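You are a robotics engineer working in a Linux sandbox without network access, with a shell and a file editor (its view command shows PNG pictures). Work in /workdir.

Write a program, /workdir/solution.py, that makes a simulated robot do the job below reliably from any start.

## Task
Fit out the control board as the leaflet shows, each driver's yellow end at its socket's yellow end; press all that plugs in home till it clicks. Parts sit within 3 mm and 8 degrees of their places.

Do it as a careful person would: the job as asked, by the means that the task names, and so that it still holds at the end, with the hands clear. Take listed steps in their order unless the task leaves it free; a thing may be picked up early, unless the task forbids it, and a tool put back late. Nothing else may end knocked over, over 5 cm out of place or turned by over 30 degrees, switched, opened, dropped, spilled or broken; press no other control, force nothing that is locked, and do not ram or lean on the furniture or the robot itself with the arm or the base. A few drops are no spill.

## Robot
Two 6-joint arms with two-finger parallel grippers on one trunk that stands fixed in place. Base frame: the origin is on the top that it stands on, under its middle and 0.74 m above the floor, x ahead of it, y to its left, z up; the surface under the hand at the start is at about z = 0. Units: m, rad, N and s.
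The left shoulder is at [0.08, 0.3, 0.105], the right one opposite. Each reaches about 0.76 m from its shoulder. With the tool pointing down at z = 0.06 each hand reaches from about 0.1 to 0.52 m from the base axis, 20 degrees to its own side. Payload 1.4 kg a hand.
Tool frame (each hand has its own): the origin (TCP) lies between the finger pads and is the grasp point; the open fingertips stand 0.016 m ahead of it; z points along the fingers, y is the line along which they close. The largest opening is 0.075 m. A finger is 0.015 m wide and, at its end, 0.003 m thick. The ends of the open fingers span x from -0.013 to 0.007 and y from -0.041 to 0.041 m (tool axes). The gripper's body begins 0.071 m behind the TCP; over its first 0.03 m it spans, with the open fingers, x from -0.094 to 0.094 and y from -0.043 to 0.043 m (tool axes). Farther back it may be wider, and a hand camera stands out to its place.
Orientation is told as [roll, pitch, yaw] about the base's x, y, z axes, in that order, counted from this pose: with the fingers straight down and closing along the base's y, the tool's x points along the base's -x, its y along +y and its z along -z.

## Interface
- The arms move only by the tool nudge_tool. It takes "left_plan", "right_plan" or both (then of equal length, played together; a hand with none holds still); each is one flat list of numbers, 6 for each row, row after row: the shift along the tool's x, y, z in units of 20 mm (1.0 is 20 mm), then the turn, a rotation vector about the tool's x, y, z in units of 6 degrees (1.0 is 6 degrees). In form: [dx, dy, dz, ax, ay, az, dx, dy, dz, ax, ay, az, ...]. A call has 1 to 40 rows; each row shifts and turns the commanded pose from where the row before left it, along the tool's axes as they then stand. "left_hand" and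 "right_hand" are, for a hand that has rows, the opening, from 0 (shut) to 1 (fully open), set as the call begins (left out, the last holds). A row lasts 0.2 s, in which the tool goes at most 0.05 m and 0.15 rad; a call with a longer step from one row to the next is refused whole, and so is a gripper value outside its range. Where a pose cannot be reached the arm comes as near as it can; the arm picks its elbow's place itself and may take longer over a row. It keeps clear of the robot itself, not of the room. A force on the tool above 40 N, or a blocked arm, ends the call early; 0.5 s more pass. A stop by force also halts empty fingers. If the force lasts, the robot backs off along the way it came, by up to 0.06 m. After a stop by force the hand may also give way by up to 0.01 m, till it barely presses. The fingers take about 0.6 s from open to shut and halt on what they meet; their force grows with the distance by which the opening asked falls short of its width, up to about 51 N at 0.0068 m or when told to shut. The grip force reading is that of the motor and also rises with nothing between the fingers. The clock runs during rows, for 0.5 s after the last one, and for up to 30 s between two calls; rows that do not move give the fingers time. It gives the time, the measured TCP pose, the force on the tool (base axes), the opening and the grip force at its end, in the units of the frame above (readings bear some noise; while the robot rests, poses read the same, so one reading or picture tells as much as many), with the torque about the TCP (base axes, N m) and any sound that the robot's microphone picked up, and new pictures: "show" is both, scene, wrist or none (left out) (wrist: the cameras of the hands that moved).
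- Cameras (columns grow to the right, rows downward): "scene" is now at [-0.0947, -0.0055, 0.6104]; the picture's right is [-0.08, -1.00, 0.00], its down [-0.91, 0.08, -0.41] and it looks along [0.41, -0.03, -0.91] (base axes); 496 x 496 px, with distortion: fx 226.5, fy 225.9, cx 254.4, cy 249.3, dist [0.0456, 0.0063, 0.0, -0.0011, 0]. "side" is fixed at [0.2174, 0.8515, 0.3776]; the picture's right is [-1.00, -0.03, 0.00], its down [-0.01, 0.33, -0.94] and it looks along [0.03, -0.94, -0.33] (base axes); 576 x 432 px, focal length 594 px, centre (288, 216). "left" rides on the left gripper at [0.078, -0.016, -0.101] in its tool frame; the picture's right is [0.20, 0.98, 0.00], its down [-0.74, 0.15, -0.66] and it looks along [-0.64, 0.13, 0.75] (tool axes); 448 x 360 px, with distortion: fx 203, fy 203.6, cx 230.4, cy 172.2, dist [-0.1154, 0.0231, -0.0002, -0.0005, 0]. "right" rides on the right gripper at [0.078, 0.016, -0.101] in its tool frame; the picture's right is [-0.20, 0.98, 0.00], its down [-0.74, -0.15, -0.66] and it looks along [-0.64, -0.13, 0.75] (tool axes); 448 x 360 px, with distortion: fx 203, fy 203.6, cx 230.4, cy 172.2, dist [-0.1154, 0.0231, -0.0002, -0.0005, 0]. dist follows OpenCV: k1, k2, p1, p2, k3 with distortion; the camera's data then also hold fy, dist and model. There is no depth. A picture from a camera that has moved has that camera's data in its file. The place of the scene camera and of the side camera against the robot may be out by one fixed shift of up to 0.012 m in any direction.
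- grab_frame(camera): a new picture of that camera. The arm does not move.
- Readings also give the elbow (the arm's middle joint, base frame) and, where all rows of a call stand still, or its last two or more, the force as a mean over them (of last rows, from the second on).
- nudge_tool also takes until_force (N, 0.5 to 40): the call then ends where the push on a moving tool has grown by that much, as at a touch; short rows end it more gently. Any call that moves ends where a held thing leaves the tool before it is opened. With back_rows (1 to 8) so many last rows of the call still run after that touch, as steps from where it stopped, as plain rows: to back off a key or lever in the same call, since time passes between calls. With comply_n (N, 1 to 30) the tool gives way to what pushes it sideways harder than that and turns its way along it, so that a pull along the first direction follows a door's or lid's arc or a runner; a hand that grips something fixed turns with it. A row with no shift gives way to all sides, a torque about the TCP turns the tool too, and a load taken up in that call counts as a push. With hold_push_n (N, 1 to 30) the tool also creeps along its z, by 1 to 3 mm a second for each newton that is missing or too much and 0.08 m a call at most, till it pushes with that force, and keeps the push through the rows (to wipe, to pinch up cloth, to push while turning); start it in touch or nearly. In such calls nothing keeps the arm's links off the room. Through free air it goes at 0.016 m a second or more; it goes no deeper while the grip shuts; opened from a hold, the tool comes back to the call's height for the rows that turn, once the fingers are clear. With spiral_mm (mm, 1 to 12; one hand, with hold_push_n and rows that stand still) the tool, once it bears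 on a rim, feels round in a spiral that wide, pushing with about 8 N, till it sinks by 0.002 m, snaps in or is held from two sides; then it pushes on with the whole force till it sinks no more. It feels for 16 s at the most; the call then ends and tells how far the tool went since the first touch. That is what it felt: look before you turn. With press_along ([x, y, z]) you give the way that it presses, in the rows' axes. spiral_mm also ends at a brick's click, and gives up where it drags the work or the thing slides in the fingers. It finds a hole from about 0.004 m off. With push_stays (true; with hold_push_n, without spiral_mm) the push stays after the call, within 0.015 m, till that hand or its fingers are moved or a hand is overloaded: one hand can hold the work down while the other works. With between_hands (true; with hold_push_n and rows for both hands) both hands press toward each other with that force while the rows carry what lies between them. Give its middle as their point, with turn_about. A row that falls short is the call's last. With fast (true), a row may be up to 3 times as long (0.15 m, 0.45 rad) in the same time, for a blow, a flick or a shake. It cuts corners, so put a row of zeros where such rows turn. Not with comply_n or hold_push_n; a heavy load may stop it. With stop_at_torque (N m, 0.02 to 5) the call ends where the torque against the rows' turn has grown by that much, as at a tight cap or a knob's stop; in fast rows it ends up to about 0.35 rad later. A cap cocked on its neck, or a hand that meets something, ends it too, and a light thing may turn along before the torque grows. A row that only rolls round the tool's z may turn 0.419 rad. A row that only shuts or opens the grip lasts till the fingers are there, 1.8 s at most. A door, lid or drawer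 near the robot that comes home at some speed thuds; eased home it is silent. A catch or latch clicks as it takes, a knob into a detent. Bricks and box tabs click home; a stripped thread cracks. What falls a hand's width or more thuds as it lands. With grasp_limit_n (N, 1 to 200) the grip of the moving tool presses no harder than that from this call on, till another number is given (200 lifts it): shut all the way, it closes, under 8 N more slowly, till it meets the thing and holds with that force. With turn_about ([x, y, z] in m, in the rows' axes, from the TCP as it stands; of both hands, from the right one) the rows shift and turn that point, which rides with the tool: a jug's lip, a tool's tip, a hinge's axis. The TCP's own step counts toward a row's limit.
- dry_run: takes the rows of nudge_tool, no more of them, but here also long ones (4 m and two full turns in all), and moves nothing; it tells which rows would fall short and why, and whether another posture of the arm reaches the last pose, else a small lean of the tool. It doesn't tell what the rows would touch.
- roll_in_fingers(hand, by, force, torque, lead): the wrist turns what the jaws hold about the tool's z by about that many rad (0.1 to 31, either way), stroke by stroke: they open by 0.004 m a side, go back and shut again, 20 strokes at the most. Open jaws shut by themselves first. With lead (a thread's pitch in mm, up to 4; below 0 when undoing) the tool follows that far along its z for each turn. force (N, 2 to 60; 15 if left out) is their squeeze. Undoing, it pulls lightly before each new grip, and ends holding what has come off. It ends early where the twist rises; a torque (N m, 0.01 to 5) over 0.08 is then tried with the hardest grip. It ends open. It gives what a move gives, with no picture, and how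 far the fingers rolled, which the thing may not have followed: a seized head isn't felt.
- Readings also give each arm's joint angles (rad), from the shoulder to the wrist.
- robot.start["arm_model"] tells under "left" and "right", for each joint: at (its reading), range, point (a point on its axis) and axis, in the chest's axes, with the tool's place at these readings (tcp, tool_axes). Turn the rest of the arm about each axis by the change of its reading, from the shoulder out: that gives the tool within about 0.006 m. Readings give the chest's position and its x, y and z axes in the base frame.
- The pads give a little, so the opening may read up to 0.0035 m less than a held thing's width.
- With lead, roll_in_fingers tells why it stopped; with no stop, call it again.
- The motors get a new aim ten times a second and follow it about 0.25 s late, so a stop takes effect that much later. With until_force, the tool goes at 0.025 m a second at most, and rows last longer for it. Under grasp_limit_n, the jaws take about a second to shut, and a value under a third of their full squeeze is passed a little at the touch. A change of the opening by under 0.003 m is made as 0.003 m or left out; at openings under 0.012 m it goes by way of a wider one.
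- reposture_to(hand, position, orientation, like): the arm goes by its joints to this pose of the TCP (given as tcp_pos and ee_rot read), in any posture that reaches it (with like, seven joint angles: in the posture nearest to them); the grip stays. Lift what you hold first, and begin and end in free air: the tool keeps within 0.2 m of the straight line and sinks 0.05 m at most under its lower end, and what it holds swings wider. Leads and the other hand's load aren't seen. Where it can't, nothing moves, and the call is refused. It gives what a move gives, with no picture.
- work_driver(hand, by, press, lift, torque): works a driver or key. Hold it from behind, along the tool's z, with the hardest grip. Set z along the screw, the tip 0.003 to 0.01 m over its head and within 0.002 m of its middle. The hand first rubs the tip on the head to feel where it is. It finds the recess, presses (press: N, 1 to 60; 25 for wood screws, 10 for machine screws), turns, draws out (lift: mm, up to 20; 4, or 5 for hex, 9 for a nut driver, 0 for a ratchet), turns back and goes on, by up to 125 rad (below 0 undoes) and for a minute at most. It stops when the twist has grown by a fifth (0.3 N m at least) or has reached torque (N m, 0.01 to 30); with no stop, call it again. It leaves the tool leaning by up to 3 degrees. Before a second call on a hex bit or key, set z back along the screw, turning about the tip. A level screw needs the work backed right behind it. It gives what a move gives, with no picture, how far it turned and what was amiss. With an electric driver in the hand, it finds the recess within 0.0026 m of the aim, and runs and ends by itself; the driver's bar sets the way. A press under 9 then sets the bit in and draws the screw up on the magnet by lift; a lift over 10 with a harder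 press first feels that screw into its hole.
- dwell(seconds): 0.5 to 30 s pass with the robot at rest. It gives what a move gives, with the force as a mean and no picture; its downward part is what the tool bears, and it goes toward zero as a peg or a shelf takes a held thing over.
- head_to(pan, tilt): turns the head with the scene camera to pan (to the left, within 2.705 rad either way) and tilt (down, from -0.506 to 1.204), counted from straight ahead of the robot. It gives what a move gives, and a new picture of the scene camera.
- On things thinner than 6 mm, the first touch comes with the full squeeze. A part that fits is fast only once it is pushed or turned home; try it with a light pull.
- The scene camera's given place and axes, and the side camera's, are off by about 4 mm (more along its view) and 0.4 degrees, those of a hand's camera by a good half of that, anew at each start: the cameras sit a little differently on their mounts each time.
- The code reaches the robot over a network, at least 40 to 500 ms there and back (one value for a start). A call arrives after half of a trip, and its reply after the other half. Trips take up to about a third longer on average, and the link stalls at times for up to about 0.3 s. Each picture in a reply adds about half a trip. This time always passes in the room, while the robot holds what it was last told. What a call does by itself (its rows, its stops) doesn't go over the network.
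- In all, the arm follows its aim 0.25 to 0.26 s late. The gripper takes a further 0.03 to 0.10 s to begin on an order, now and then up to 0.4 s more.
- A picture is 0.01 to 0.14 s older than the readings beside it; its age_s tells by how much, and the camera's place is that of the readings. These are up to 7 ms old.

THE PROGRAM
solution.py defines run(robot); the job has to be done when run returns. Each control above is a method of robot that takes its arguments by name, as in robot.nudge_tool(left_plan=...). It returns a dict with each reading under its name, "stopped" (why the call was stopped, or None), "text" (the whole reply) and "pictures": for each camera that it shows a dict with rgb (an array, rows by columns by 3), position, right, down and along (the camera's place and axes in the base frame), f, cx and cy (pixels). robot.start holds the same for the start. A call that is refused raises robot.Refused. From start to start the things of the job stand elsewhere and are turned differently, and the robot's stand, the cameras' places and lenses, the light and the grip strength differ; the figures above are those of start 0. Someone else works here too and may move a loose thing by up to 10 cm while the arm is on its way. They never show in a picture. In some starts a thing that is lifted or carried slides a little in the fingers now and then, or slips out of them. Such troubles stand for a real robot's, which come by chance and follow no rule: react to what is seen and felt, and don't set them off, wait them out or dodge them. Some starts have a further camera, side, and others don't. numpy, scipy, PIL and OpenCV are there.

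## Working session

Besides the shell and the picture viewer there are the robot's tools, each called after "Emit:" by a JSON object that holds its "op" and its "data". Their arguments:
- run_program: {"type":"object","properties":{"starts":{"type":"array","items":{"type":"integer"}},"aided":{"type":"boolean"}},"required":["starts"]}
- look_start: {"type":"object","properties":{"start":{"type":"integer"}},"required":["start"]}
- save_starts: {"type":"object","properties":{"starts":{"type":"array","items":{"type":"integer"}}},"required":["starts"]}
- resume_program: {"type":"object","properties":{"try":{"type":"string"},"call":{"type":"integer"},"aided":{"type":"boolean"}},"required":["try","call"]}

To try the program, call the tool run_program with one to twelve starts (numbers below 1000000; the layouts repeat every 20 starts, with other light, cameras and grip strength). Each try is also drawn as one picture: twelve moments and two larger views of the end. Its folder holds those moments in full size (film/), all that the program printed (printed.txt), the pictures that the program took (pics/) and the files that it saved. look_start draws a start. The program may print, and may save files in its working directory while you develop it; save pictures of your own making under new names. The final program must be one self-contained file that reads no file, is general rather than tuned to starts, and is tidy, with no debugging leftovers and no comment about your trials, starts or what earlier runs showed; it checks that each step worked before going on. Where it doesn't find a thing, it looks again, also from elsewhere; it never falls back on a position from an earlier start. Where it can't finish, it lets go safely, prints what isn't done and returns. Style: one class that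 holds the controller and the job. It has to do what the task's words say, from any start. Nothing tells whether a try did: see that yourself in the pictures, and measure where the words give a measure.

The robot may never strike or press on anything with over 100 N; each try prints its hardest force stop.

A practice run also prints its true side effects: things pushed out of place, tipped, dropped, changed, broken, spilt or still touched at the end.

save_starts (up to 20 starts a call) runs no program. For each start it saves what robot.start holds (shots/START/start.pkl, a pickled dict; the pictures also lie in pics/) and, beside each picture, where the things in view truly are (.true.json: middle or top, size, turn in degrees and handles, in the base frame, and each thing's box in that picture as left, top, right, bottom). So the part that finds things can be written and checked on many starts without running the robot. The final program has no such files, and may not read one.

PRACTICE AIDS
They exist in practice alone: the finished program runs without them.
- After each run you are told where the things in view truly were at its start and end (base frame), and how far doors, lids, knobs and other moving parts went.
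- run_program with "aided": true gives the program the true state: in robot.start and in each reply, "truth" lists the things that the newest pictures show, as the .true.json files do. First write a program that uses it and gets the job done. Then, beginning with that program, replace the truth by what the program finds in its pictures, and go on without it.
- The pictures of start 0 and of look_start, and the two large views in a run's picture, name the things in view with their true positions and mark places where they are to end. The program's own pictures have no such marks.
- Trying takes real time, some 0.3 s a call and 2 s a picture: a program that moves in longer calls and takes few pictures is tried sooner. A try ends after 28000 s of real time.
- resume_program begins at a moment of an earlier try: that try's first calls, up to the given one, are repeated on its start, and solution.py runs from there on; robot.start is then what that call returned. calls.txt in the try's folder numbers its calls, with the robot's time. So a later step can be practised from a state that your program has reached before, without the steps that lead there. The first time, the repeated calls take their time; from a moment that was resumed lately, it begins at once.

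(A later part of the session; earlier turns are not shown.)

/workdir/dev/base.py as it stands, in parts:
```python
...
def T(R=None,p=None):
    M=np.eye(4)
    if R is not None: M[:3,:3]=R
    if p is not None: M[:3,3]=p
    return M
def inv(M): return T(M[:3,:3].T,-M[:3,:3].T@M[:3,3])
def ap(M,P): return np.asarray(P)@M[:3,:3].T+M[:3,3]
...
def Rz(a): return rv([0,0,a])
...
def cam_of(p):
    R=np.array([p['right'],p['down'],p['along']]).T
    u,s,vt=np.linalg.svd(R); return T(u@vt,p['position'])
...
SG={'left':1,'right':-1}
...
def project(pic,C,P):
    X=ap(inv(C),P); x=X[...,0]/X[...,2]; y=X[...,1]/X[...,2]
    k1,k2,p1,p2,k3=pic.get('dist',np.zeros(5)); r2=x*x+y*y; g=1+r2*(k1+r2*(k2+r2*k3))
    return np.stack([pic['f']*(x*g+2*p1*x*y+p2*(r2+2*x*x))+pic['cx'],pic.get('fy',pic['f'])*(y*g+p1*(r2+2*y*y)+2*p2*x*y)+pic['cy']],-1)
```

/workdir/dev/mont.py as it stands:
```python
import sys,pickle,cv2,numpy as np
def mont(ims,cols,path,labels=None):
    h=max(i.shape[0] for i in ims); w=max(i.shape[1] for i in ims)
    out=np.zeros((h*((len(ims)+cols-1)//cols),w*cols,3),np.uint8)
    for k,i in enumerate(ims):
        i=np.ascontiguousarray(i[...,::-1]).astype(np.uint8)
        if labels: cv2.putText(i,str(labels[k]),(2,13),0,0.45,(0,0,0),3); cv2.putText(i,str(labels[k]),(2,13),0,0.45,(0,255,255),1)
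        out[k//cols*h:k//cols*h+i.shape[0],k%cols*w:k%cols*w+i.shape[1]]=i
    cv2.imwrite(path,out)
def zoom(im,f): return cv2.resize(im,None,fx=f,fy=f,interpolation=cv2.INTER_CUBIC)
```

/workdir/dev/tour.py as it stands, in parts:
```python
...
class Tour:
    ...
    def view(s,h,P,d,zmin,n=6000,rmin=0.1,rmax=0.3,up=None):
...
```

View /workdir/v/a.png

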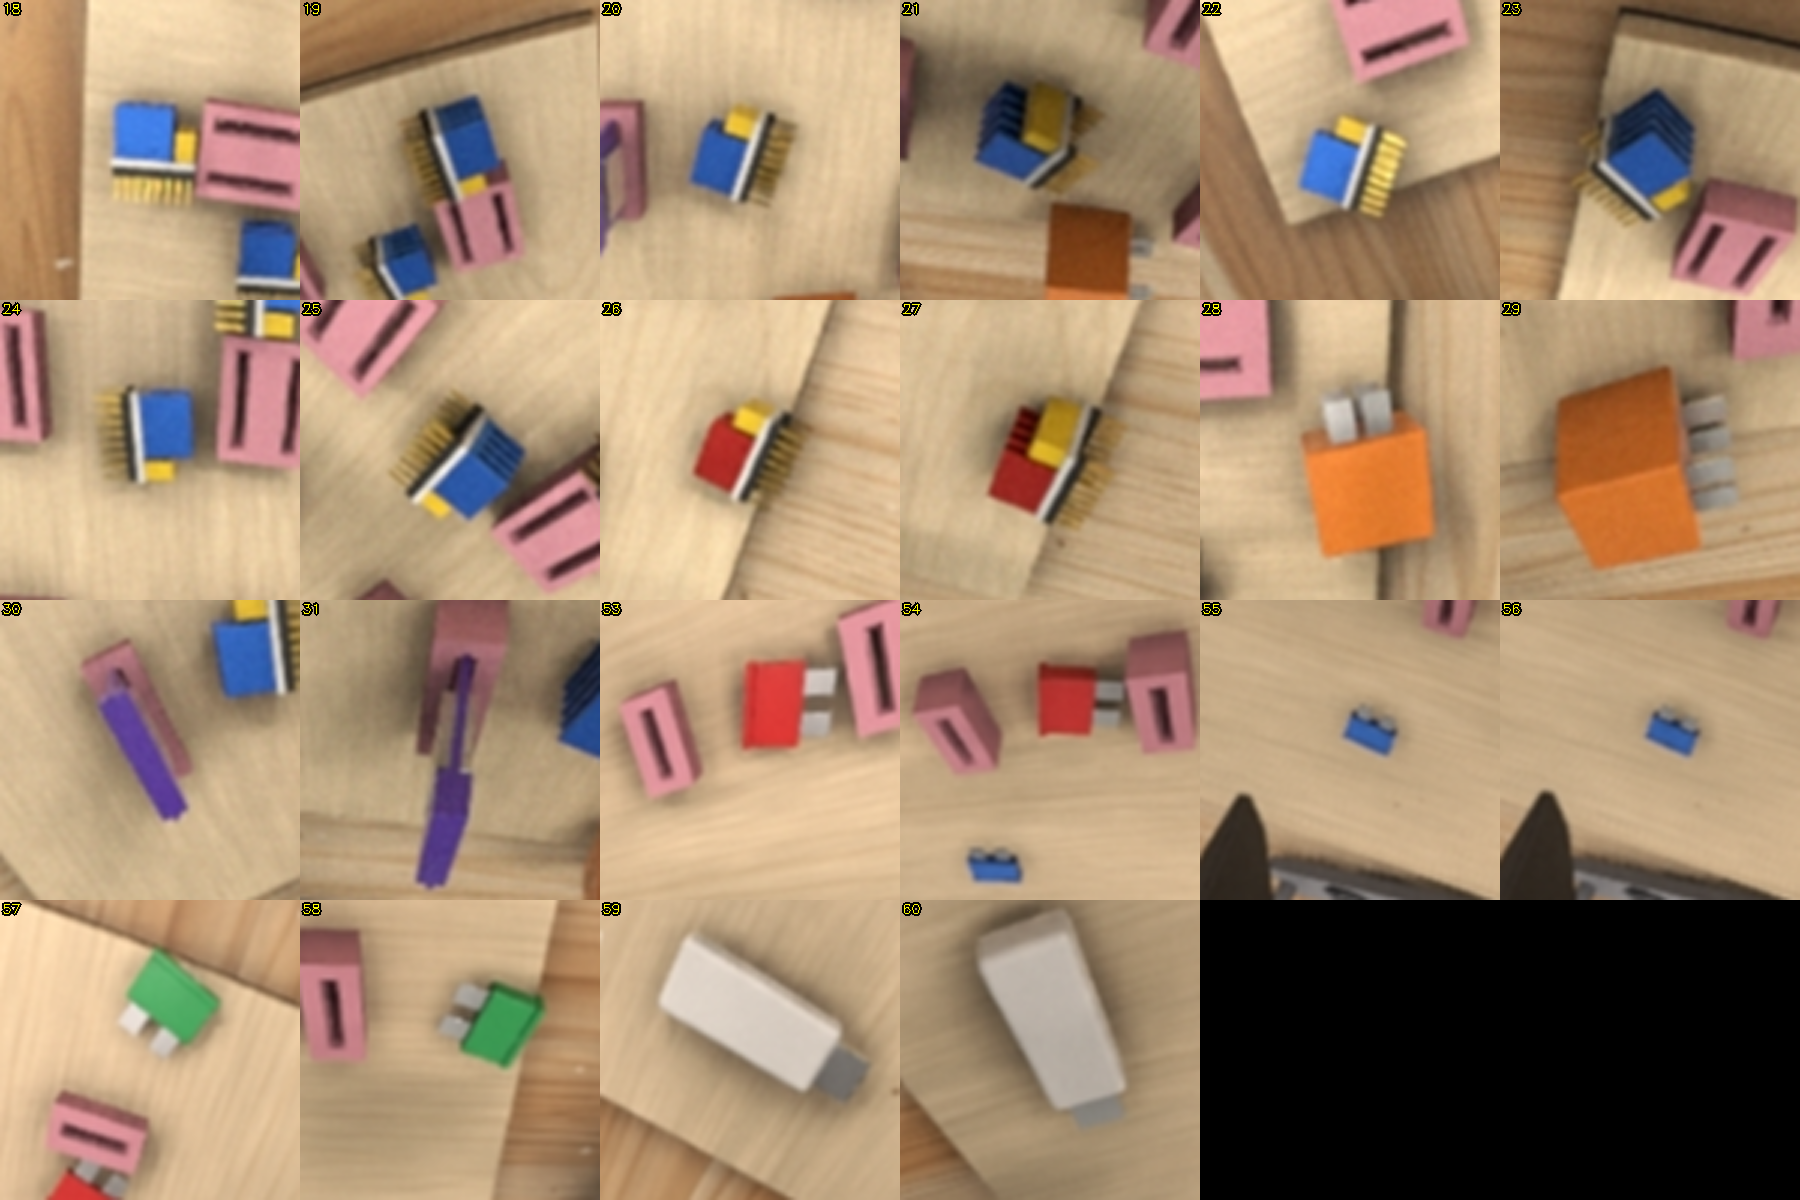

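View /workdir/v/b.png

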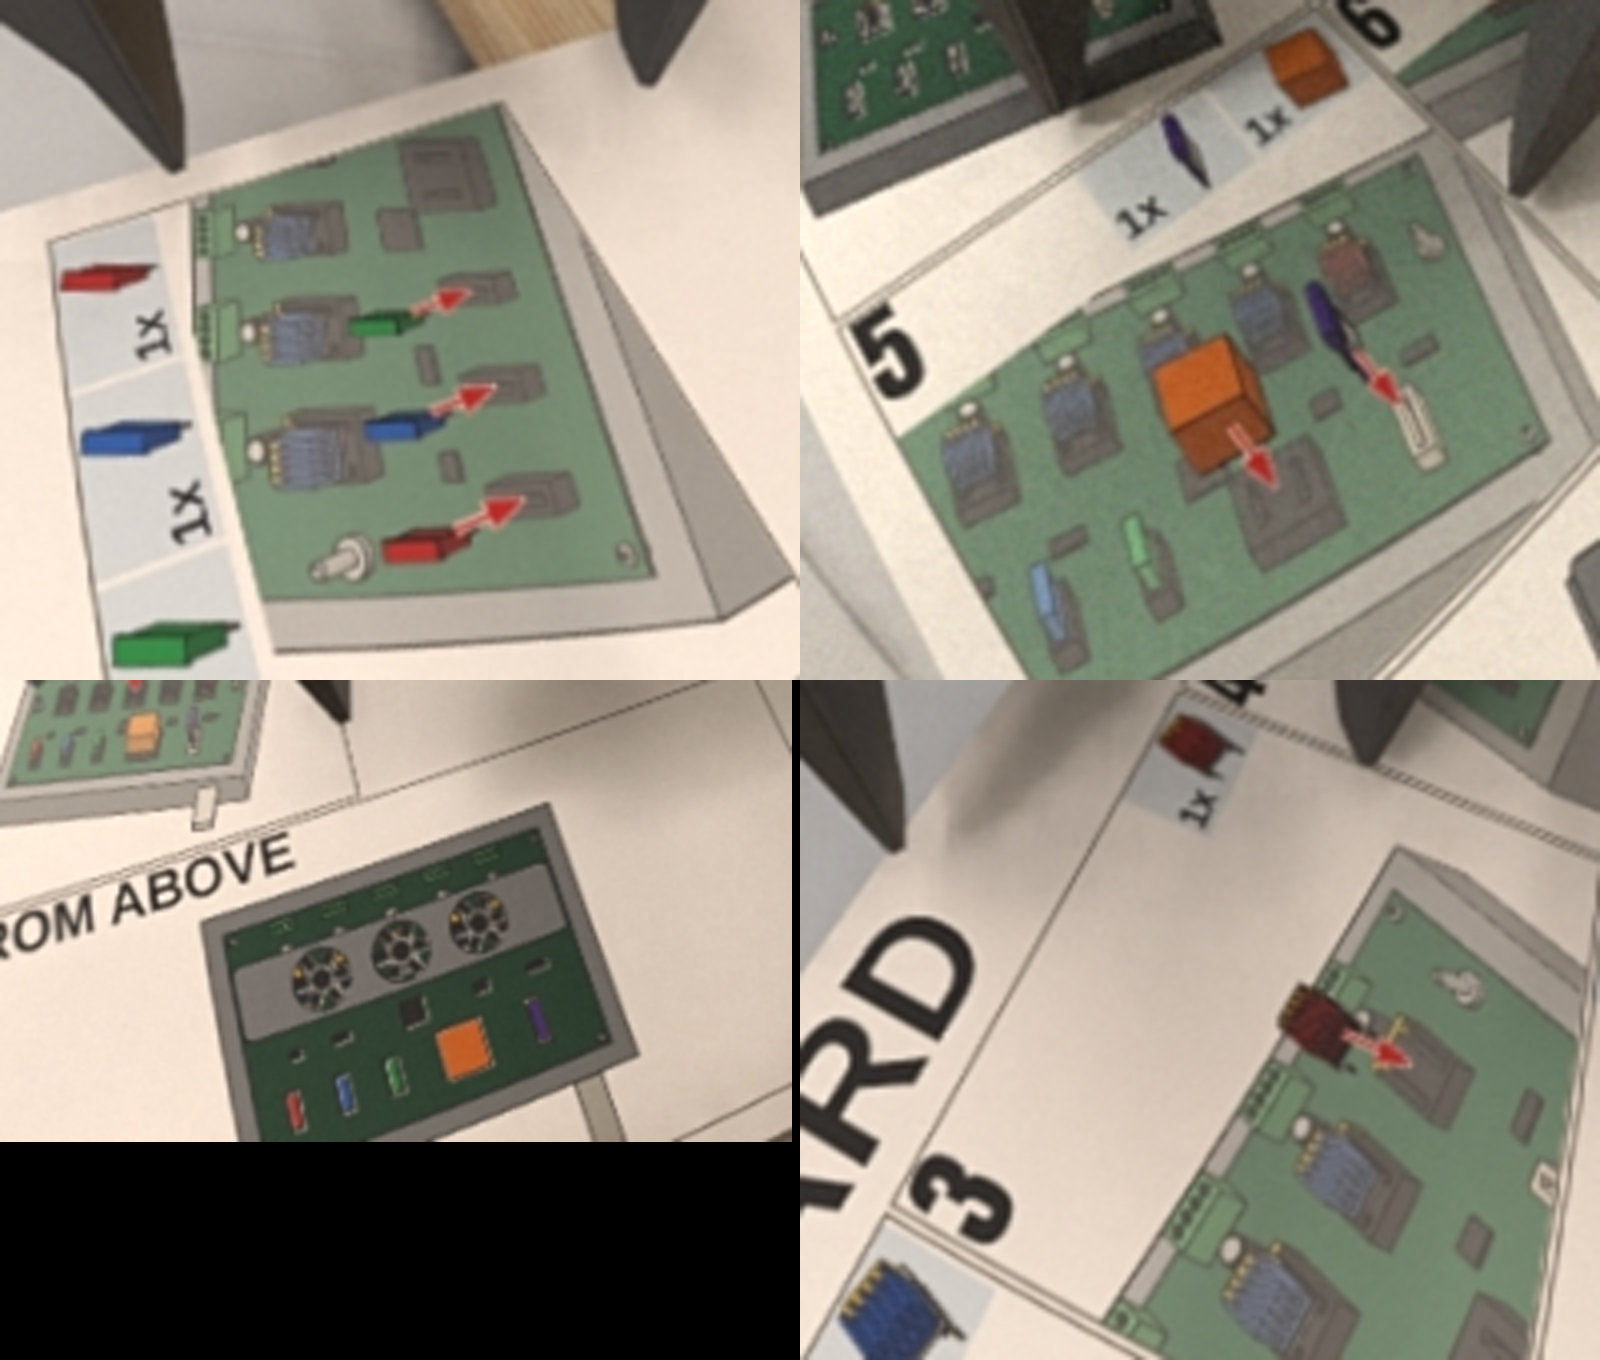

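```bash
cd /workdir/dev; cat > rect.py <<'EOF'
from mont import *
from base import *
def ortho(p,C,B,z,x0=-.14,x1=.14,y0=-.1,y1=.1,res=0.00025):
    xs=np.arange(x0,x1,res)+res/2; ys=np.arange(y1,y0,-res)-res/2
    P=np.stack([*np.meshgrid(xs,ys),np.full((len(ys),len(xs)),z)],-1)
    W=ap(B,P); u=project(p,C,W).astype(np.float32); X=ap(inv(C),W)
    u[(X[...,2]<0.02)|(np.hypot(X[...,0],X[...,1])>1.9*X[...,2])]=-10
    return cv2.remap(p['rgb'],u[...,0],u[...,1],cv2.INTER_CUBIC)
def grid(im,x0,x1,y0,y1,step=10):
    h,w=im.shape[:2]; im=im.copy()
    for x in range(int(np.ceil(x0*1e3/step))*step,int(x1*1e3)+1,step):
        u=int((x/1e3-x0)/(x1-x0)*w); im[::4,min(u,w-1)]=(255,255,255) if x%50 else (255,0,0); cv2.putText(im,str(x),(u-10,h-4),0,0.35,(255,0,255),1)
    for y in range(int(np.ceil(y0*1e3/step))*step,int(y1*1e3)+1,step):
        v=int((y1-y/1e3)/(y1-y0)*h); im[min(v,h-1),::4]=(255,255,255) if y%50 else (255,0,0); cv2.putText(im,str(y),(2,v+4),0,0.35,(255,0,255),1)
    return im
EOF
python3 -c "
from rect import *
L=pickle.load(open('../runs/004_start0/log.pkl','rb'))
B=T(Rz(np.radians(163)),[.248,-.03,0])
ims=[]
for i in (9,43,41,44):
    p=L[i][2]['pictures'][L[i][1]]
    ims.append(grid(ortho(p,cam_of(p),B,0.038,-.15,.15,-.11,.11,res=0.00033),-.15,.15,-.11,.11))
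mont(ims,2,'../v/a.png')
"
```

```text
(no output)
```

View /workdir/v/a.png

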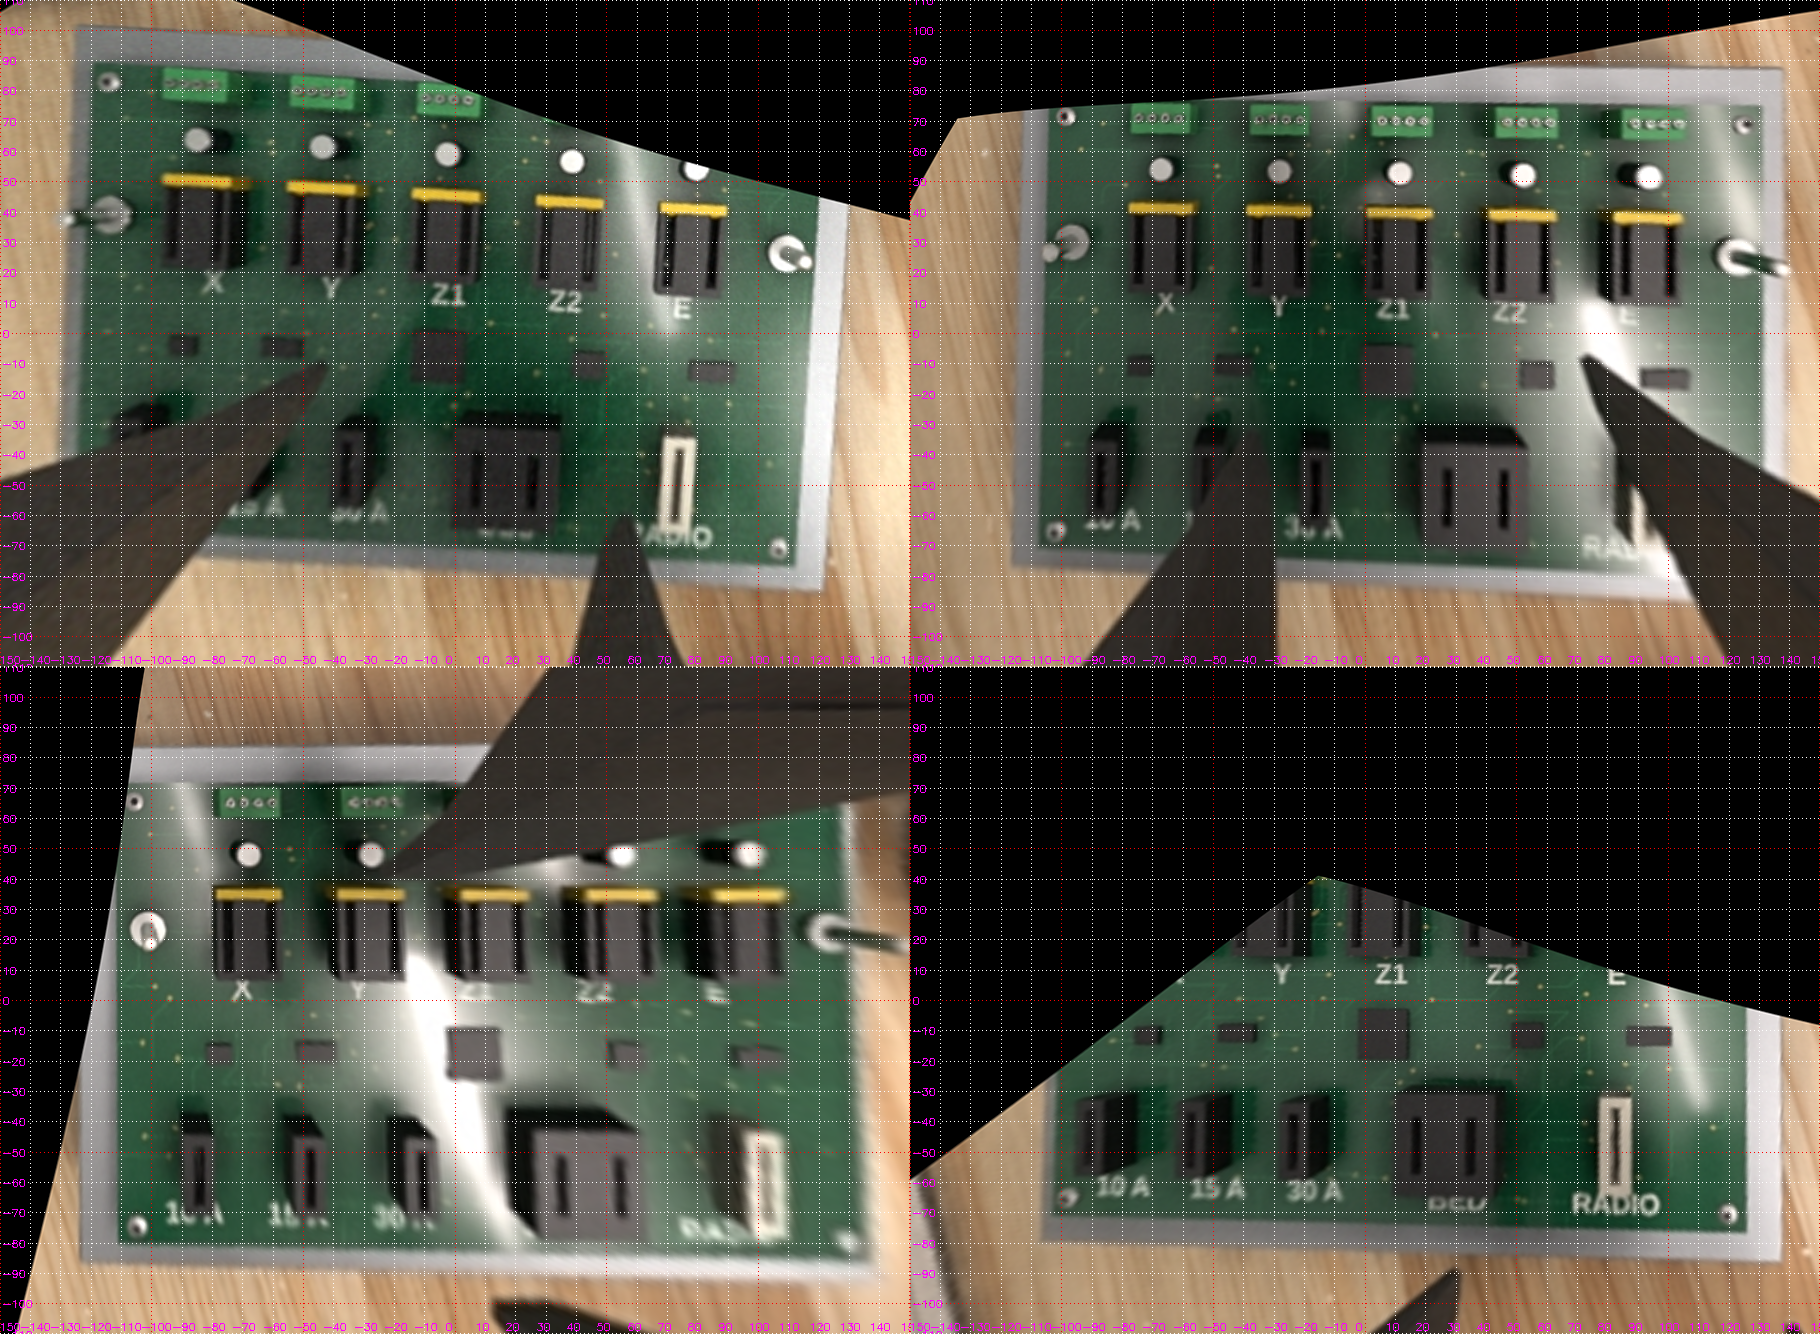

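```bash
cd /workdir/dev; cat > vis.py <<'EOF'
from base import *
from types import SimpleNamespace as NS
from scipy.spatial import ConvexHull
F32=np.float32
PAINT=dict(ignore=(0,0,0),blue=(48,100,185),red=(160,32,30),yellow=(215,175,55),white=(210,205,198),black=(40,38,38),gold=(170,135,55),
  steel=(170,168,165),orange=(232,120,45),purple=(85,42,135),green=(55,150,70),scarlet=(210,50,48),pcb=(45,95,60),case=(150,150,155),
  slot=(15,15,15),cream=(205,195,170),terminal=(65,135,80),pink=(215,135,150),grey=(135,135,142),ply=(205,180,140),ivory=(205,198,190))
def box(x,y,z,paint):
    """A block given by its spans in mm."""
    V=np.array([[a,b,c] for a in x for b in y for c in z])/1e3
    N=np.array([[-1,0,0],[1,0,0],[0,-1,0],[0,1,0],[0,0,-1],[0,0,1.]])
    return NS(verts=V,normals=N,paint=paint,sides=range(6))
def rod(x,y,r,z,paint,n=10):
    a=np.arange(n)*2*np.pi/n; k=r/np.sqrt(np.sin(2*np.pi/n)*n/2/np.pi)
    V=np.array([[x+k*np.cos(t+np.pi/n),y+k*np.sin(t+np.pi/n),c] for t in a for c in z])/1e3
    N=np.vstack([np.c_[np.cos(a),np.sin(a),0*a],[[0,0,-1],[0,0,1]]])
    return NS(verts=V,normals=N,paint=paint,sides=[6]*n+[4,5])
def hull(V,paint):
    V=np.asarray(V,float)/1e3; N=np.unique(ConvexHull(V).equations[:,:3].round(4),axis=0)
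    return NS(verts=V,normals=N,paint=paint,sides=[6]*len(N))
def around(c,size): return (c-size/2,c+size/2)
def solid(pieces):
    keys=[('back',0),('ignore',0)]
    for p in pieces:
        p.offsets=(p.verts@p.normals.T).max(0)
        ks=[(p.paint,0 if p.paint=='ignore' else s) for s in p.sides]
        keys+=[k for k in dict.fromkeys(ks) if k not in keys]
        p.ids=np.array([keys.index(k) for k in ks],np.uint8)
    return NS(pieces=pieces,keys=keys,verts=np.vstack([p.verts for p in pieces]),starts=np.cumsum([0]+[len(p.verts) for p in pieces])[:-1],
              paints=np.array([PAINT.get(k[0],(0,0,0)) for k in keys],F32))
LENSES={}
def lens_of(pic):
    key=(pic['f'],pic['cx'],pic['cy'],pic['rgb'].shape)
    if key not in LENSES:
        K=np.array([[pic['f'],0,pic['cx']],[0,pic.get('fy',pic['f']),pic['cy']],[0,0,1]])
        L=NS(K=K,dist=np.array(pic.get('dist',np.zeros(5)),float),size=pic['rgb'].shape[1::-1],grids={})
        u,v=rays(L,1); (uy,ux),(vy,vx)=np.gradient(u),np.gradient(v); det=ux*vy-uy*vx
        L.stretch=np.stack([vy,-uy,-vx,ux],-1)/det[...,None]; L.reach=float(np.hypot(u,v).max())
        LENSES[key]=L
    return LENSES[key]
def unproject(L,px):
    px=np.asarray(px,float)
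    return cv2.undistortPointsIter(px.reshape(-1,1,2),L.K,L.dist,None,None,(1,12,0)).reshape(px.shape)
def rays(L,ss):
    if ss not in L.grids:
        j,i=np.meshgrid(np.arange(L.size[0]*ss),np.arange(L.size[1]*ss))
        jit=lambda k: ((k*0.381966)%1-0.5)*(ss>1)
        n=unproject(L,np.stack([(j+0.5+jit(i))/ss-0.5,(i+0.5+jit(j))/ss-0.5],-1)).astype(F32)
        L.grids[ss]=(n[...,0].copy(),n[...,1].copy())
    return L.grids[ss]
def pixels(L,X):
    n=X[...,:2]/np.maximum(X[...,2:],1e-3); r=np.linalg.norm(n,axis=-1,keepdims=True)
    x,y=np.moveaxis(n,-1,0); r2=np.minimum(r[...,0],L.reach*1.05)**2
    k1,k2,p1,p2,k3=L.dist; g=1+r2*(k1+r2*(k2+r2*k3))
    return np.stack([L.K[0,0]*(x*g+p2*r2)+L.K[0,2],L.K[1,1]*(y*g+p1*r2)+L.K[1,2]],-1)
def canvas(L,roi,ss):
    x0,y0,x1,y1=roi; u,v=(g[y0*ss:y1*ss,x0*ss:x1*ss] for g in rays(L,ss))
    return NS(L=L,roi=roi,ss=ss,u=u,v=v,near=np.zeros(u.shape,F32),ids=np.zeros(u.shape,np.uint8))
def draw(c,shape,X,blank=False):
    V=ap(X,shape.verts); px=pixels(c.L,V)
    lo=np.minimum.reduceat(px,shape.starts); hi=np.maximum.reduceat(px,shape.starts)
    pad=1+np.minimum(((hi-lo).max(1,keepdims=True)/45)**2,200)
    lim=np.array(c.u.shape[::-1])
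    lo=np.clip((lo-pad-c.roi[:2])*c.ss,0,lim).astype(int); hi=np.clip((hi+pad+1-c.roi[:2])*c.ss,0,lim).astype(int)
    seen=(hi>lo).all(1)&(np.maximum.reduceat(V[:,2],shape.starts)>0.01)
    for k in np.flatnonzero(seen):
        p=shape.pieces[k]; N=p.normals@X[:3,:3].T; d=p.offsets+N@X[:3,3]
        front=np.flatnonzero(d<0)
        if not len(front): continue
        A=(N/np.where(abs(d)<1e-9,1e-9,d)[:,None]).astype(F32); s=np.s_[lo[k,1]:hi[k,1],lo[k,0]:hi[k,0]]
        u,v=c.u[s],c.v[s]; far=c.near[s].copy()
        for a in A[d>=0]: np.maximum(far,a[0]*u+a[1]*v+a[2],out=far)
        for n,f in enumerate(front):
            w=A[f,0]*u+A[f,1]*v+A[f,2]
            if n==0: near=w; ids=np.full(u.shape,p.ids[f],np.uint8)
            else: np.copyto(ids,p.ids[f],where=w<near); np.minimum(near,w,out=near)
        hit=near>far
        np.copyto(c.near[s],near,where=hit); np.copyto(c.ids[s],np.uint8(1) if blank else ids,where=hit)
    return c
def blur(a,s): return cv2.GaussianBlur(a,(0,0),s).reshape(a.shape) if s>0 else a
def shrink(a,ss): return cv2.resize(a,(a.shape[1]//ss,a.shape[0]//ss),interpolation=cv2.INTER_AREA) if ss>1 else a
def roi_of(L,shape,X,pad):
    V=ap(X,shape.verts); px=pixels(L,V)
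    lo=np.clip(px.min(0)-pad,0,L.size).astype(int); hi=np.clip(px.max(0)+pad+1,0,L.size).astype(int)
    return np.r_[lo,hi]
def paint(c,shape,col=None):
    return shrink((shape.paints if col is None else col)[c.ids],c.ss)
EOF
cat > models.py <<'EOF'
from vis import *
BP=dict(case_z=34,pcb_x=115,pcb_y=75,pcb_z=38,pcb_t=1.6,pcb_y0=0,sk_p=40,sk_x0=0,sk_y=30,sk_w=20,sk_l=25,sk_z=46,sl_x=6.35,sl_w=2.6,sl_l=20,
 bar_y=44,bar_w=21,bar_l=3,bar_z=47,cap_y=56,cap_r=4,cap_z=48,ter_y=69,ter_w=20,ter_l=9,ter_z=48,post_x=108,post_y=30,post_r=2.2,post_z=60,wash_r=6,wash_z=41,
 fu_x=-60,fu_p=35,fu_y=-42,fu_w=9,fu_l=24,fu_z=48,fs_w=2.6,fs_l=16,re_x=20,re_y=-42,re_w=33,re_l=33,re_z=48,rs_x=7.5,rs_w=2.6,rs_l=18,
 ra_x=75,ra_y=-42,ra_w=10,ra_l=30,ra_z=47,ras_w=3,ras_l=22,c1x=-88,c1y=-7,c1w=9,c1l=6,c2x=-55,c2y=-7,c2w=13,c2l=6,c3x=-3,c3y=-9,c3w=16,c3l=16,c4x=48,c4y=-7,c4w=11,c4l=8,c5x=88,c5y=-7,c5w=15,c5l=6,chip_z=39.5,
 scr_x=109,scr_y=69,scr_r=2.8,usb_x=85,usb_z=17,usb_w=13,usb_h=5.5)
def board(P):
    p=NS(**P); A=around; z=p.pcb_z
    S=[box((-125,125),(-85,85),(0,p.case_z),'case'),box((-p.pcb_x,p.pcb_x),A(p.pcb_y0,2*p.pcb_y),(p.case_z,z),'pcb')]
    dec=lambda x,y,w,l,z: box(A(x,w),A(y,l),(z-1,z+.02),'slot')
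    for k in range(-2,3):
        x=p.sk_x0+k*p.sk_p
        S+=[box(A(x,p.sk_w),A(p.sk_y,p.sk_l),(z,p.sk_z),'black'),box(A(x,p.bar_w),A(p.bar_y,p.bar_l),(z,p.bar_z),'yellow'),
            rod(x,p.cap_y,p.cap_r,(z,p.cap_z-.3),'black'),rod(x,p.cap_y,p.cap_r,(p.cap_z-.3,p.cap_z),'white'),box(A(x,p.ter_w),A(p.ter_y,p.ter_l),(z,p.ter_z),'terminal')]
        S+=[dec(x+s*p.sl_x,p.sk_y,p.sl_w,p.sl_l,p.sk_z) for s in(-1,1)]
    for s in(-1,1):
        S+=[rod(s*p.post_x,p.post_y,p.wash_r,(z,p.wash_z),'steel'),rod(s*p.post_x,p.post_y,p.post_r,(z,p.post_z),'steel'),dec(p.re_x+s*p.rs_x,p.re_y,p.rs_w,p.rs_l,p.re_z)]
        S+=[rod(s*p.scr_x,t*p.scr_y,p.scr_r,(z,z+1),'steel') for t in(-1,1)]
    for k in(-1,0,1):
        x=p.fu_x+k*p.fu_p; S+=[box(A(x,p.fu_w),A(p.fu_y,p.fu_l),(z,p.fu_z),'black'),dec(x,p.fu_y,p.fs_w,p.fs_l,p.fu_z)]
    S+=[box(A(p.re_x,p.re_w),A(p.re_y,p.re_l),(z,p.re_z),'black'),box(A(p.ra_x,p.ra_w),A(p.ra_y,p.ra_l),(z,p.ra_z),'cream'),dec(p.ra_x,p.ra_y,p.ras_w,p.ras_l,p.ra_z)]
    for k in '12345': S.append(box(A(P[f'c{k}x'],P[f'c{k}w']),A(P[f'c{k}y'],P[f'c{k}l']),(z,p.chip_z),'black'))
    S.append(box(A(p.usb_x,p.usb_w),(-85.02,-84),A(p.usb_z,p.usb_h),'slot'))
    return solid(S)
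EOF
python3 -c "
from rect import *
from models import *
L=pickle.load(open('../runs/004_start0/log.pkl','rb'))
B=T(Rz(np.radians(163)),[.248,-.03,0]); S=board(BP)
ims=[]
for i in (9,12,16):
    p=L[i][2]['pictures'][L[i][1]]; Ln=lens_of(p); rays(Ln,2)
    t=time.time(); c=draw(canvas(Ln,np.array([0,0,448,360]),2),S,inv(cam_of(p))@B); print(time.time()-t)
    ims+=[p['rgb'],paint(c,S)]
for h,i in (('left',16),('right',43)):
    pass
mont(ims,4,'../v/a.png')
# median gripper picture
g=[]
for h in SG:
    st=np.array([r['pictures'][h]['rgb'] for t,hh,r in L if hh==h]); g.append(zoom(np.clip(np.median(st,0)[100:]*2.0,0,255).astype(np.uint8),3))
mont(g,1,'../v/b.png')
"
```

```text
0.009166955947875977
0.009158849716186523
0.006989479064941406
```

View /workdir/v/a.png

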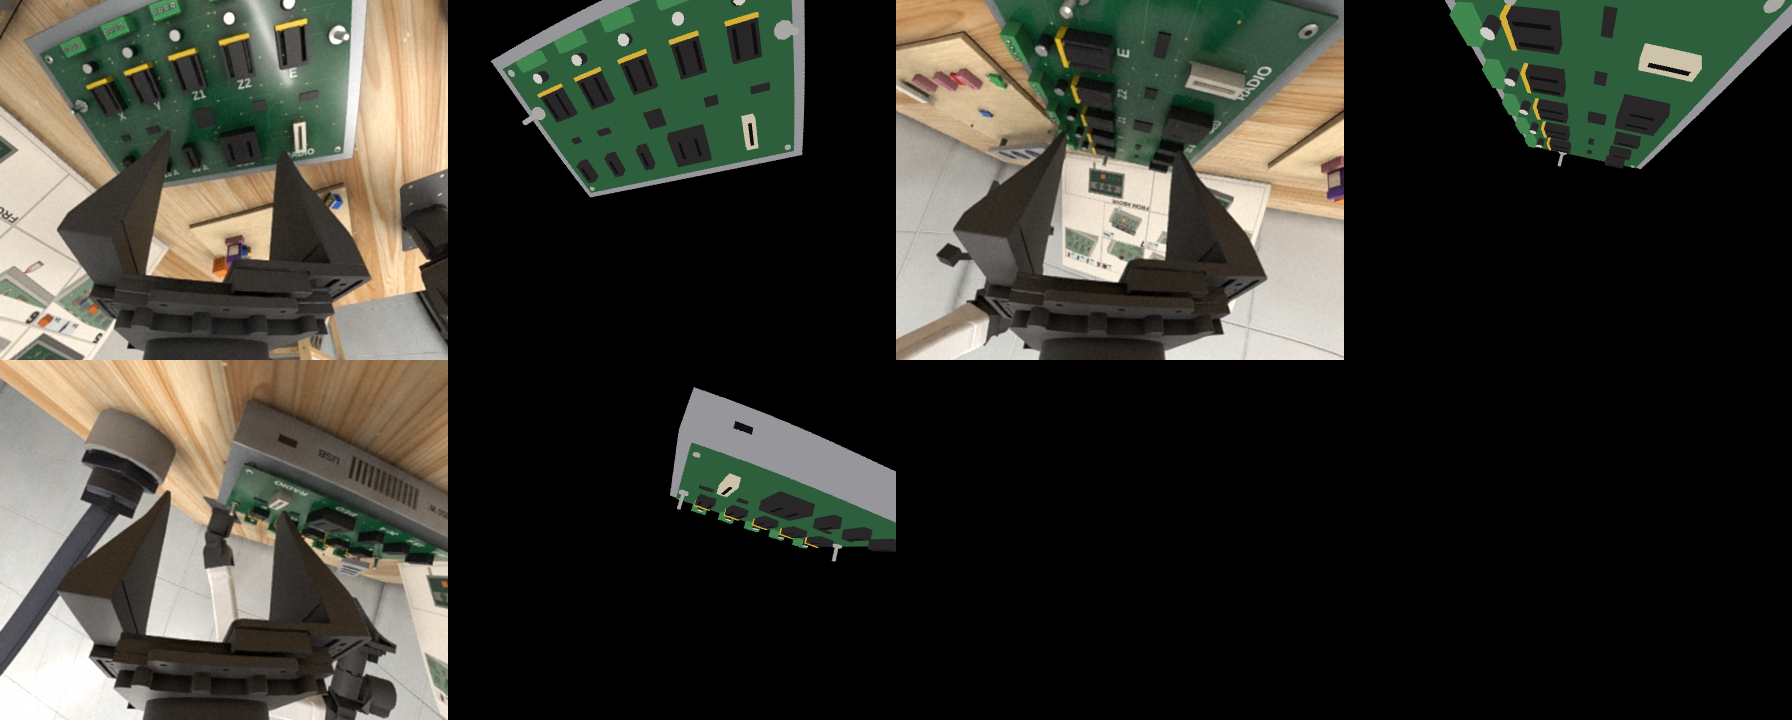

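```bash
cd /workdir/dev; cat >> vis.py <<'EOF'
def view_of(pic,k=1,mask=None):
    rgb=shrink(pic['rgb'].astype(F32),k)
    q=dict(pic,rgb=rgb,f=pic['f']/k,fy=pic.get('fy',pic['f'])/k,cx=(pic['cx']+.5)/k-.5,cy=(pic['cy']+.5)/k-.5)
    return NS(rgb=rgb,L=lens_of(q),k=k,mask=None if mask is None else shrink(mask.astype(F32),k))
def spread(a,w,s):
    """Smooth estimate of a from the pixels weighted by w, filled in from farther off where there are none."""
    z=np.concatenate([a*w[...,None],w[...,None]],-1); h,n=w.shape
    far=cv2.resize(blur(cv2.resize(z,(n//4+1,h//4+1),interpolation=cv2.INTER_AREA),s*0.75),(n,h))
    z=blur(z,s)+0.02*far+1e-4*z.mean((0,1))
    return z[...,:-1]/(z[...,-1:]+1e-12)
def twist(d,c): 
    R=rv(d[3:]); return T(R,d[:3]+c-R@c)
def covers(c,ks,s):
    return np.stack([blur(shrink((c.ids==k).astype(F32),c.ss),s) for k in ks],-1)
def compare(view,shape,X,hidden=(),soft=0,ss=2,psf=0.65,pivot=None,roi=None,stiff=0.5,local=4):
    L=view.L; s=np.hypot(psf if view.k==1 else 0.4,soft)
    roi=roi_of(L,shape,X,6+3*soft) if roi is None else roi
    if (roi[2:]-roi[:2]).min()<8: return None
    c=draw(canvas(L,roi,ss),shape,X)
    own=c.near.copy()
    for sh,Y in hidden: draw(c,sh,Y,True)
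    win=np.s_[roi[1]:roi[3],roi[0]:roi[2]]
    I=blur(view.rgb[win],soft); count=np.bincount(c.ids.ravel(),minlength=len(shape.keys))
    ks=np.flatnonzero(count[2:])+2
    if count[2:].sum()<12*ss*ss: return None
    back,gone=np.moveaxis(covers(c,(0,1),s),-1,0)
    if view.mask is not None: gone=np.maximum(gone,blur(view.mask[win],s))
    ok=np.clip(1-8*gone,0,1)
    pure=ok*(back>0.97); bg=spread(np.concatenate([I,(I*I).sum(-1,keepdims=True)],-1),pure.astype(F32),1.5+soft)
    var=np.maximum(bg[...,3]-(bg[...,:3]**2).sum(-1),0); bg=bg[...,:3]
    A=covers(c,ks,s); w=ok*(back<0.97)/(1+back*back*var/300); Y=I-back[...,None]*bg
    sel=w>0; a=A[sel]; y=Y[sel]; ws=w[sel]
    if len(a)<12: return None
    nominal=a@shape.paints[ks]; gain=((nominal*y).sum()+1)/((nominal*nominal).sum()+1)
    wr=ws
    for _ in range(2):
        aw=a*wr[:,None]; col=np.linalg.solve(aw.T@a+stiff*np.eye(len(ks),dtype=F32),aw.T@y+stiff*gain*shape.paints[ks]).astype(F32)
        wr=ws/(1+((y-a@col)**2).sum(1)/1500)
    S=A@col+back[...,None]*bg; raw=I-S
    area=(a*ws[:,None]).sum(0)
    if local:
        for j in np.flatnonzero(area>150):
            S+=A[...,j:j+1]*spread(raw,ok*A[...,j]**4+F32(1e-6),local)
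    r=I-S; e=(r*r).sum(-1)
    gx,gy=(cv2.Sobel(S,-1,*d,ksize=1)/2 for d in((1,0),(0,1)))
    noise=60+0.02*(gx*gx+gy*gy).sum(-1)
    wt=w/(noise+blur(e,1.0))
    near=cv2.dilate(own,np.ones((int(2*ss*(s+0.5))|1,)*2,np.uint8))[ss//2::ss,ss//2::ss]
    sel&=near>0
    u,v=(g[win][sel] for g in rays(L,1)); n=near[sel]; st=L.stretch[win][sel]
    pivot=ap(X,shape.verts).mean(0) if pivot is None else pivot
    P=np.stack([u/n,v/n,1/n],-1)-pivot.astype(F32)
    gu=gx[sel]*st[:,:1]+gy[sel]*st[:,2:3]; gv=gx[sel]*st[:,1:2]+gy[sel]*st[:,3:]
    G=-np.stack([gu,gv,-gu*u[:,None]-gv*v[:,None]],-1)*n[:,None,None]
    J=np.concatenate([G,np.cross(P[:,None],G)],-1).reshape(-1,6).astype(float); Jw=J*np.repeat(wt[sel],3)[:,None]
    return NS(H=Jw.T@J,g=Jw.T@r[sel].ravel(),pivot=pivot,cost=float((w*np.log1p(e/noise)).sum()/w.sum()),area=area,col=col,ks=ks,gain=gain,
              S=S,I=I,w=w,wt=wt,sel=sel,J=J,r=r,roi=roi,bg=bg,s=s)
def align(view,shape,X,hidden=(),steps=8,damp=(0.01,0.1),tol=3e-5,**kw):
    m=None; D=np.diag(1/np.repeat(damp,3)**2)
    for _ in range(steps):
        m=compare(view,shape,X,hidden,**kw)
        if m is None: break
        d=np.linalg.solve(m.H+D,m.g); X=twist(d,m.pivot)@X
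        if d@m.H@d<1: break
    return X,m
EOF
cat > fitb.py <<'EOF'
from rect import *
from models import *
L=pickle.load(open('../runs/004_start0/log.pkl','rb'))
B=T(Rz(np.radians(163)),[.248,-.03,0]); S=board(BP)
masks={}
for h in SG:
    st=np.array([r['pictures'][h]['rgb'] for t,hh,r in L if hh==h]).mean(-1); m=np.percentile(st,80,axis=0)<100
    masks[h]=cv2.dilate(m.astype(np.uint8),np.ones((3,3),np.uint8))>0
pickle.dump(masks,open('masks.pkl','wb'))
def rough(p,S,X,mask):
    v=view_of(p,2,mask); best=None
    def feat(I): 
        g=I.mean(-1,keepdims=True); F=np.concatenate([(I-g)*2/(g+30)*100,g*0.6],-1); return blur(F,0.8)-blur(F,6)
    F=feat(v.rgb)*(1-v.mask[...,None]); F=cv2.copyMakeBorder(F,14,14,14,14,cv2.BORDER_CONSTANT,value=0)
    pv=ap(X,[0,0,.04])
    for a in(-.06,-.03,0,.03,.06):
      for k in(.94,1,1.06):
        Y=twist(np.r_[pv*(k-1),X[:3,2]*a],pv)@X
        c=draw(canvas(v.L,np.array([0,0,*v.L.size]),2),S,Y); col=S.paints.copy(); col[0]=PAINT['ply']
        t=feat(paint(c,S,col)); sc=cv2.matchTemplate(F,t,cv2.TM_CCORR)/np.sqrt((t*t*(1-v.mask[...,None])).sum())
        _,val,_,loc=cv2.minMaxLoc(sc)
        if best is None or val>best[0]: best=(val,Y,np.array(loc)-14)
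    _,Y,sh=best; c=draw(canvas(v.L,np.array([0,0,*v.L.size]),1),S,Y); m=(c.ids>1)&(v.mask<.5)
    yy,xx=np.nonzero(m); P=np.stack([c.u[m],c.v[m],np.ones(m.sum())],-1)/c.near[m][:,None]
    ok,r,t=cv2.solvePnP(P[::7].astype(float),(np.c_[xx,yy]+sh)[::7].astype(float),v.L.K,v.L.dist,np.zeros(3),np.zeros(3),True)
    return T(rv(r.ravel()),t.ravel())@Y
if __name__=='__main__':
    out={};ims=[];lab=[]
    for i,(tag,h,r) in enumerate(L):
        if tag not in('board','boardside','usb'): continue
        p=r['pictures'][h]; t=time.time(); X0=inv(cam_of(p))@B; X=rough(p,S,X0,masks[h]); t1=time.time()
        X,m=align(view_of(p,2,masks[h]),S,X,soft=1.2,local=0,stiff=20)
        X,m=align(view_of(p,2,masks[h]),S,X,stiff=5)
        X,m=align(view_of(p,1,masks[h]),S,X)
        print(i,'%.2f %.2f cost %.3f'%(t1-t,time.time()-t1,m.cost)); out[i]=X
        c=draw(canvas(lens_of(p),np.array([0,0,448,360]),2),S,X); im=zoom(p['rgb'],2)
        e=(c.ids!=np.roll(c.ids,1,0))|(c.ids!=np.roll(c.ids,1,1)); im[e]=(255,0,255); ims.append(cv2.resize(im[:480],None,fx=.5,fy=.5,interpolation=cv2.INTER_AREA)); lab.append(i)
    pickle.dump(out,open('bposes.pkl','wb')); mont(ims,4,'../v/a.png',lab)
EOF
python3 fitb.py
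```

```text
Traceback (most recent call last):
  File "/workdir/dev/fitb.py", line 32, in <module>
    X,m=align(view_of(p,2,masks[h]),S,X,soft=1.2,local=0,stiff=20)
        ~~~~~^^^^^^^^^^^^^^^^^^^^^^^^^^^^^^^^^^^^^^^^^^^^^^^^^^^^^
  File "/workdir/dev/vis.py", line 148, in align
    m=compare(view,shape,X,hidden,**kw)
  File "/workdir/dev/vis.py", line 116, in compare
    pure=ok*(back>0.97); bg=spread(np.concatenate([I,(I*I).sum(-1,keepdims=True)],-1),pure.astype(F32),1.5+soft)
                            ~~~~~~^^^^^^^^^^^^^^^^^^^^^^^^^^^^^^^^^^^^^^^^^^^^^^^^^^^^^^^^^^^^^^^^^^^^^^^^^^^^^^
  File "/workdir/dev/vis.py", line 95, in spread
    far=cv2.resize(blur(cv2.resize(z,(n//4+1,h//4+1),interpolation=cv2.INTER_AREA),s*0.75),(n,h))
                        ~~~~~~~~~~^^^^^^^^^^^^^^^^^^^^^^^^^^^^^^^^^^^^^^^^^^^^^^^^
cv2.error: OpenCV(4.12.0) /io/opencv/modules/imgproc/src/resize.cpp:4045: error: (-215:Assertion failed) func != 0 && cn <= 4 in function 'resize'
```

View /workdir/v/a.png

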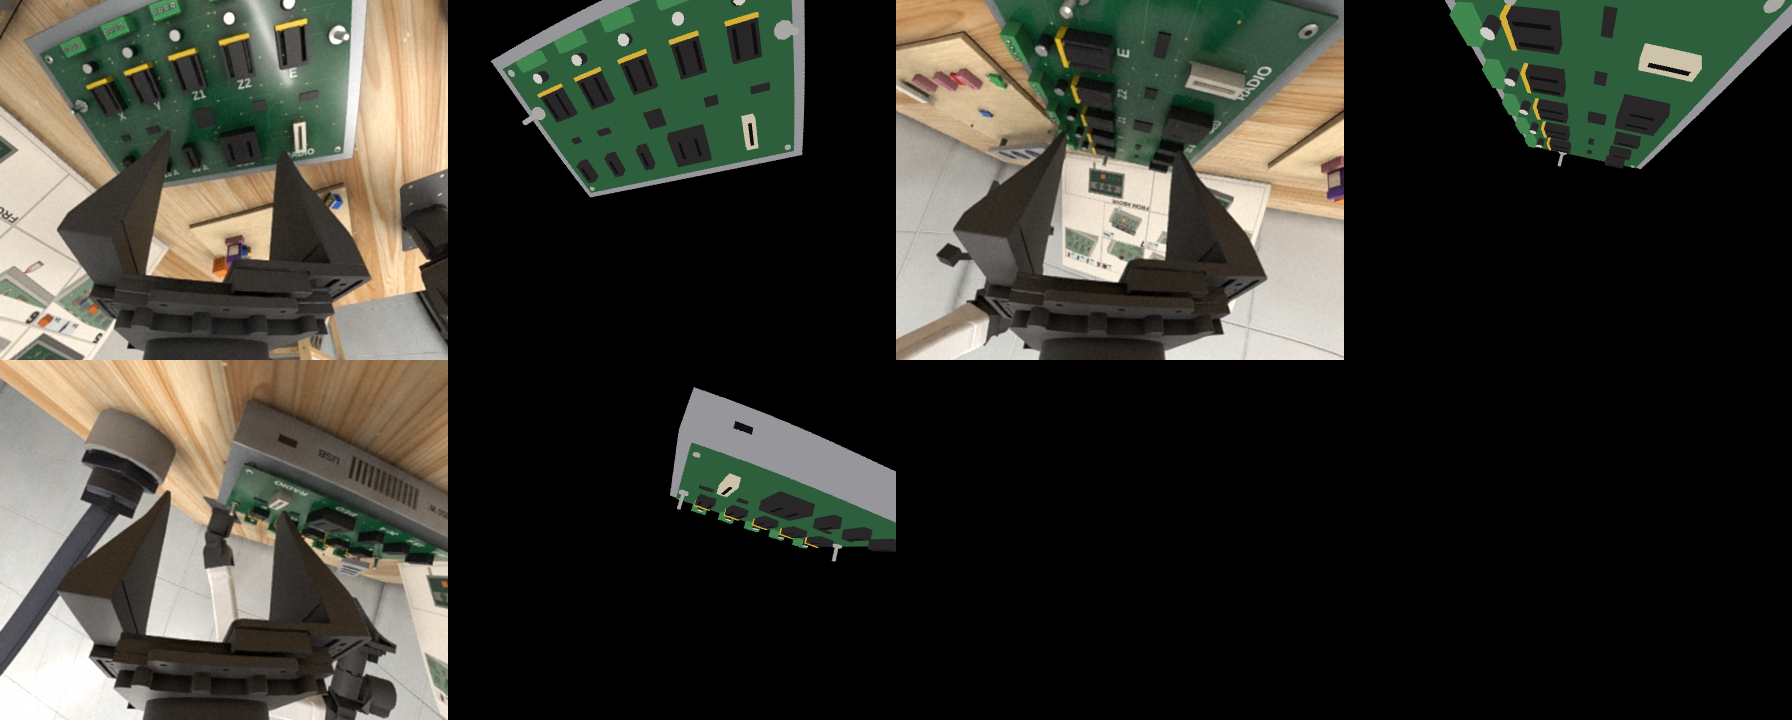

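```bash
cd /workdir/dev; python3 - <<'EOF'
s=open('vis.py').read()
s=s.replace("far=cv2.resize(blur(cv2.resize(z,(n//4+1,h//4+1),interpolation=cv2.INTER_AREA),s*0.75),(n,h))\n    z=blur(z,s)+0.02*far+1e-4*z.mean((0,1))",
"z=blur(z,s); far=cv2.resize(blur(cv2.resize(z,(n//3+1,h//3+1)),s),(n,h))\n    z=z+0.02*far+1e-4*far.mean((0,1))")
open('vis.py','w').write(s)
EOF
python3 fitb.py
```

```text
6 0.26 1.37 cost 1.218
7 0.19 0.81 cost 0.969
8 0.20 1.29 cost 0.986
9 0.21 1.01 cost 1.118
10 0.18 0.86 cost 1.020
11 0.21 1.16 cost 1.039
12 0.20 1.25 cost 0.895
13 0.20 0.99 cost 0.934
14 0.20 1.27 cost 1.073
15 0.20 1.07 cost 1.012
16 0.19 0.60 cost 1.192
17 0.19 0.81 cost 1.446
40 0.19 0.95 cost 1.212
41 0.19 0.82 cost 1.280
42 0.19 0.83 cost 1.097
43 0.21 1.12 cost 1.147
44 0.18 0.62 cost 0.914
45 0.21 0.90 cost 1.139
46 0.20 1.30 cost 0.999
47 0.21 1.10 cost 1.046
48 0.21 1.19 cost 1.231
49 0.21 0.84 cost 1.380
50 0.21 0.78 cost 0.875
```

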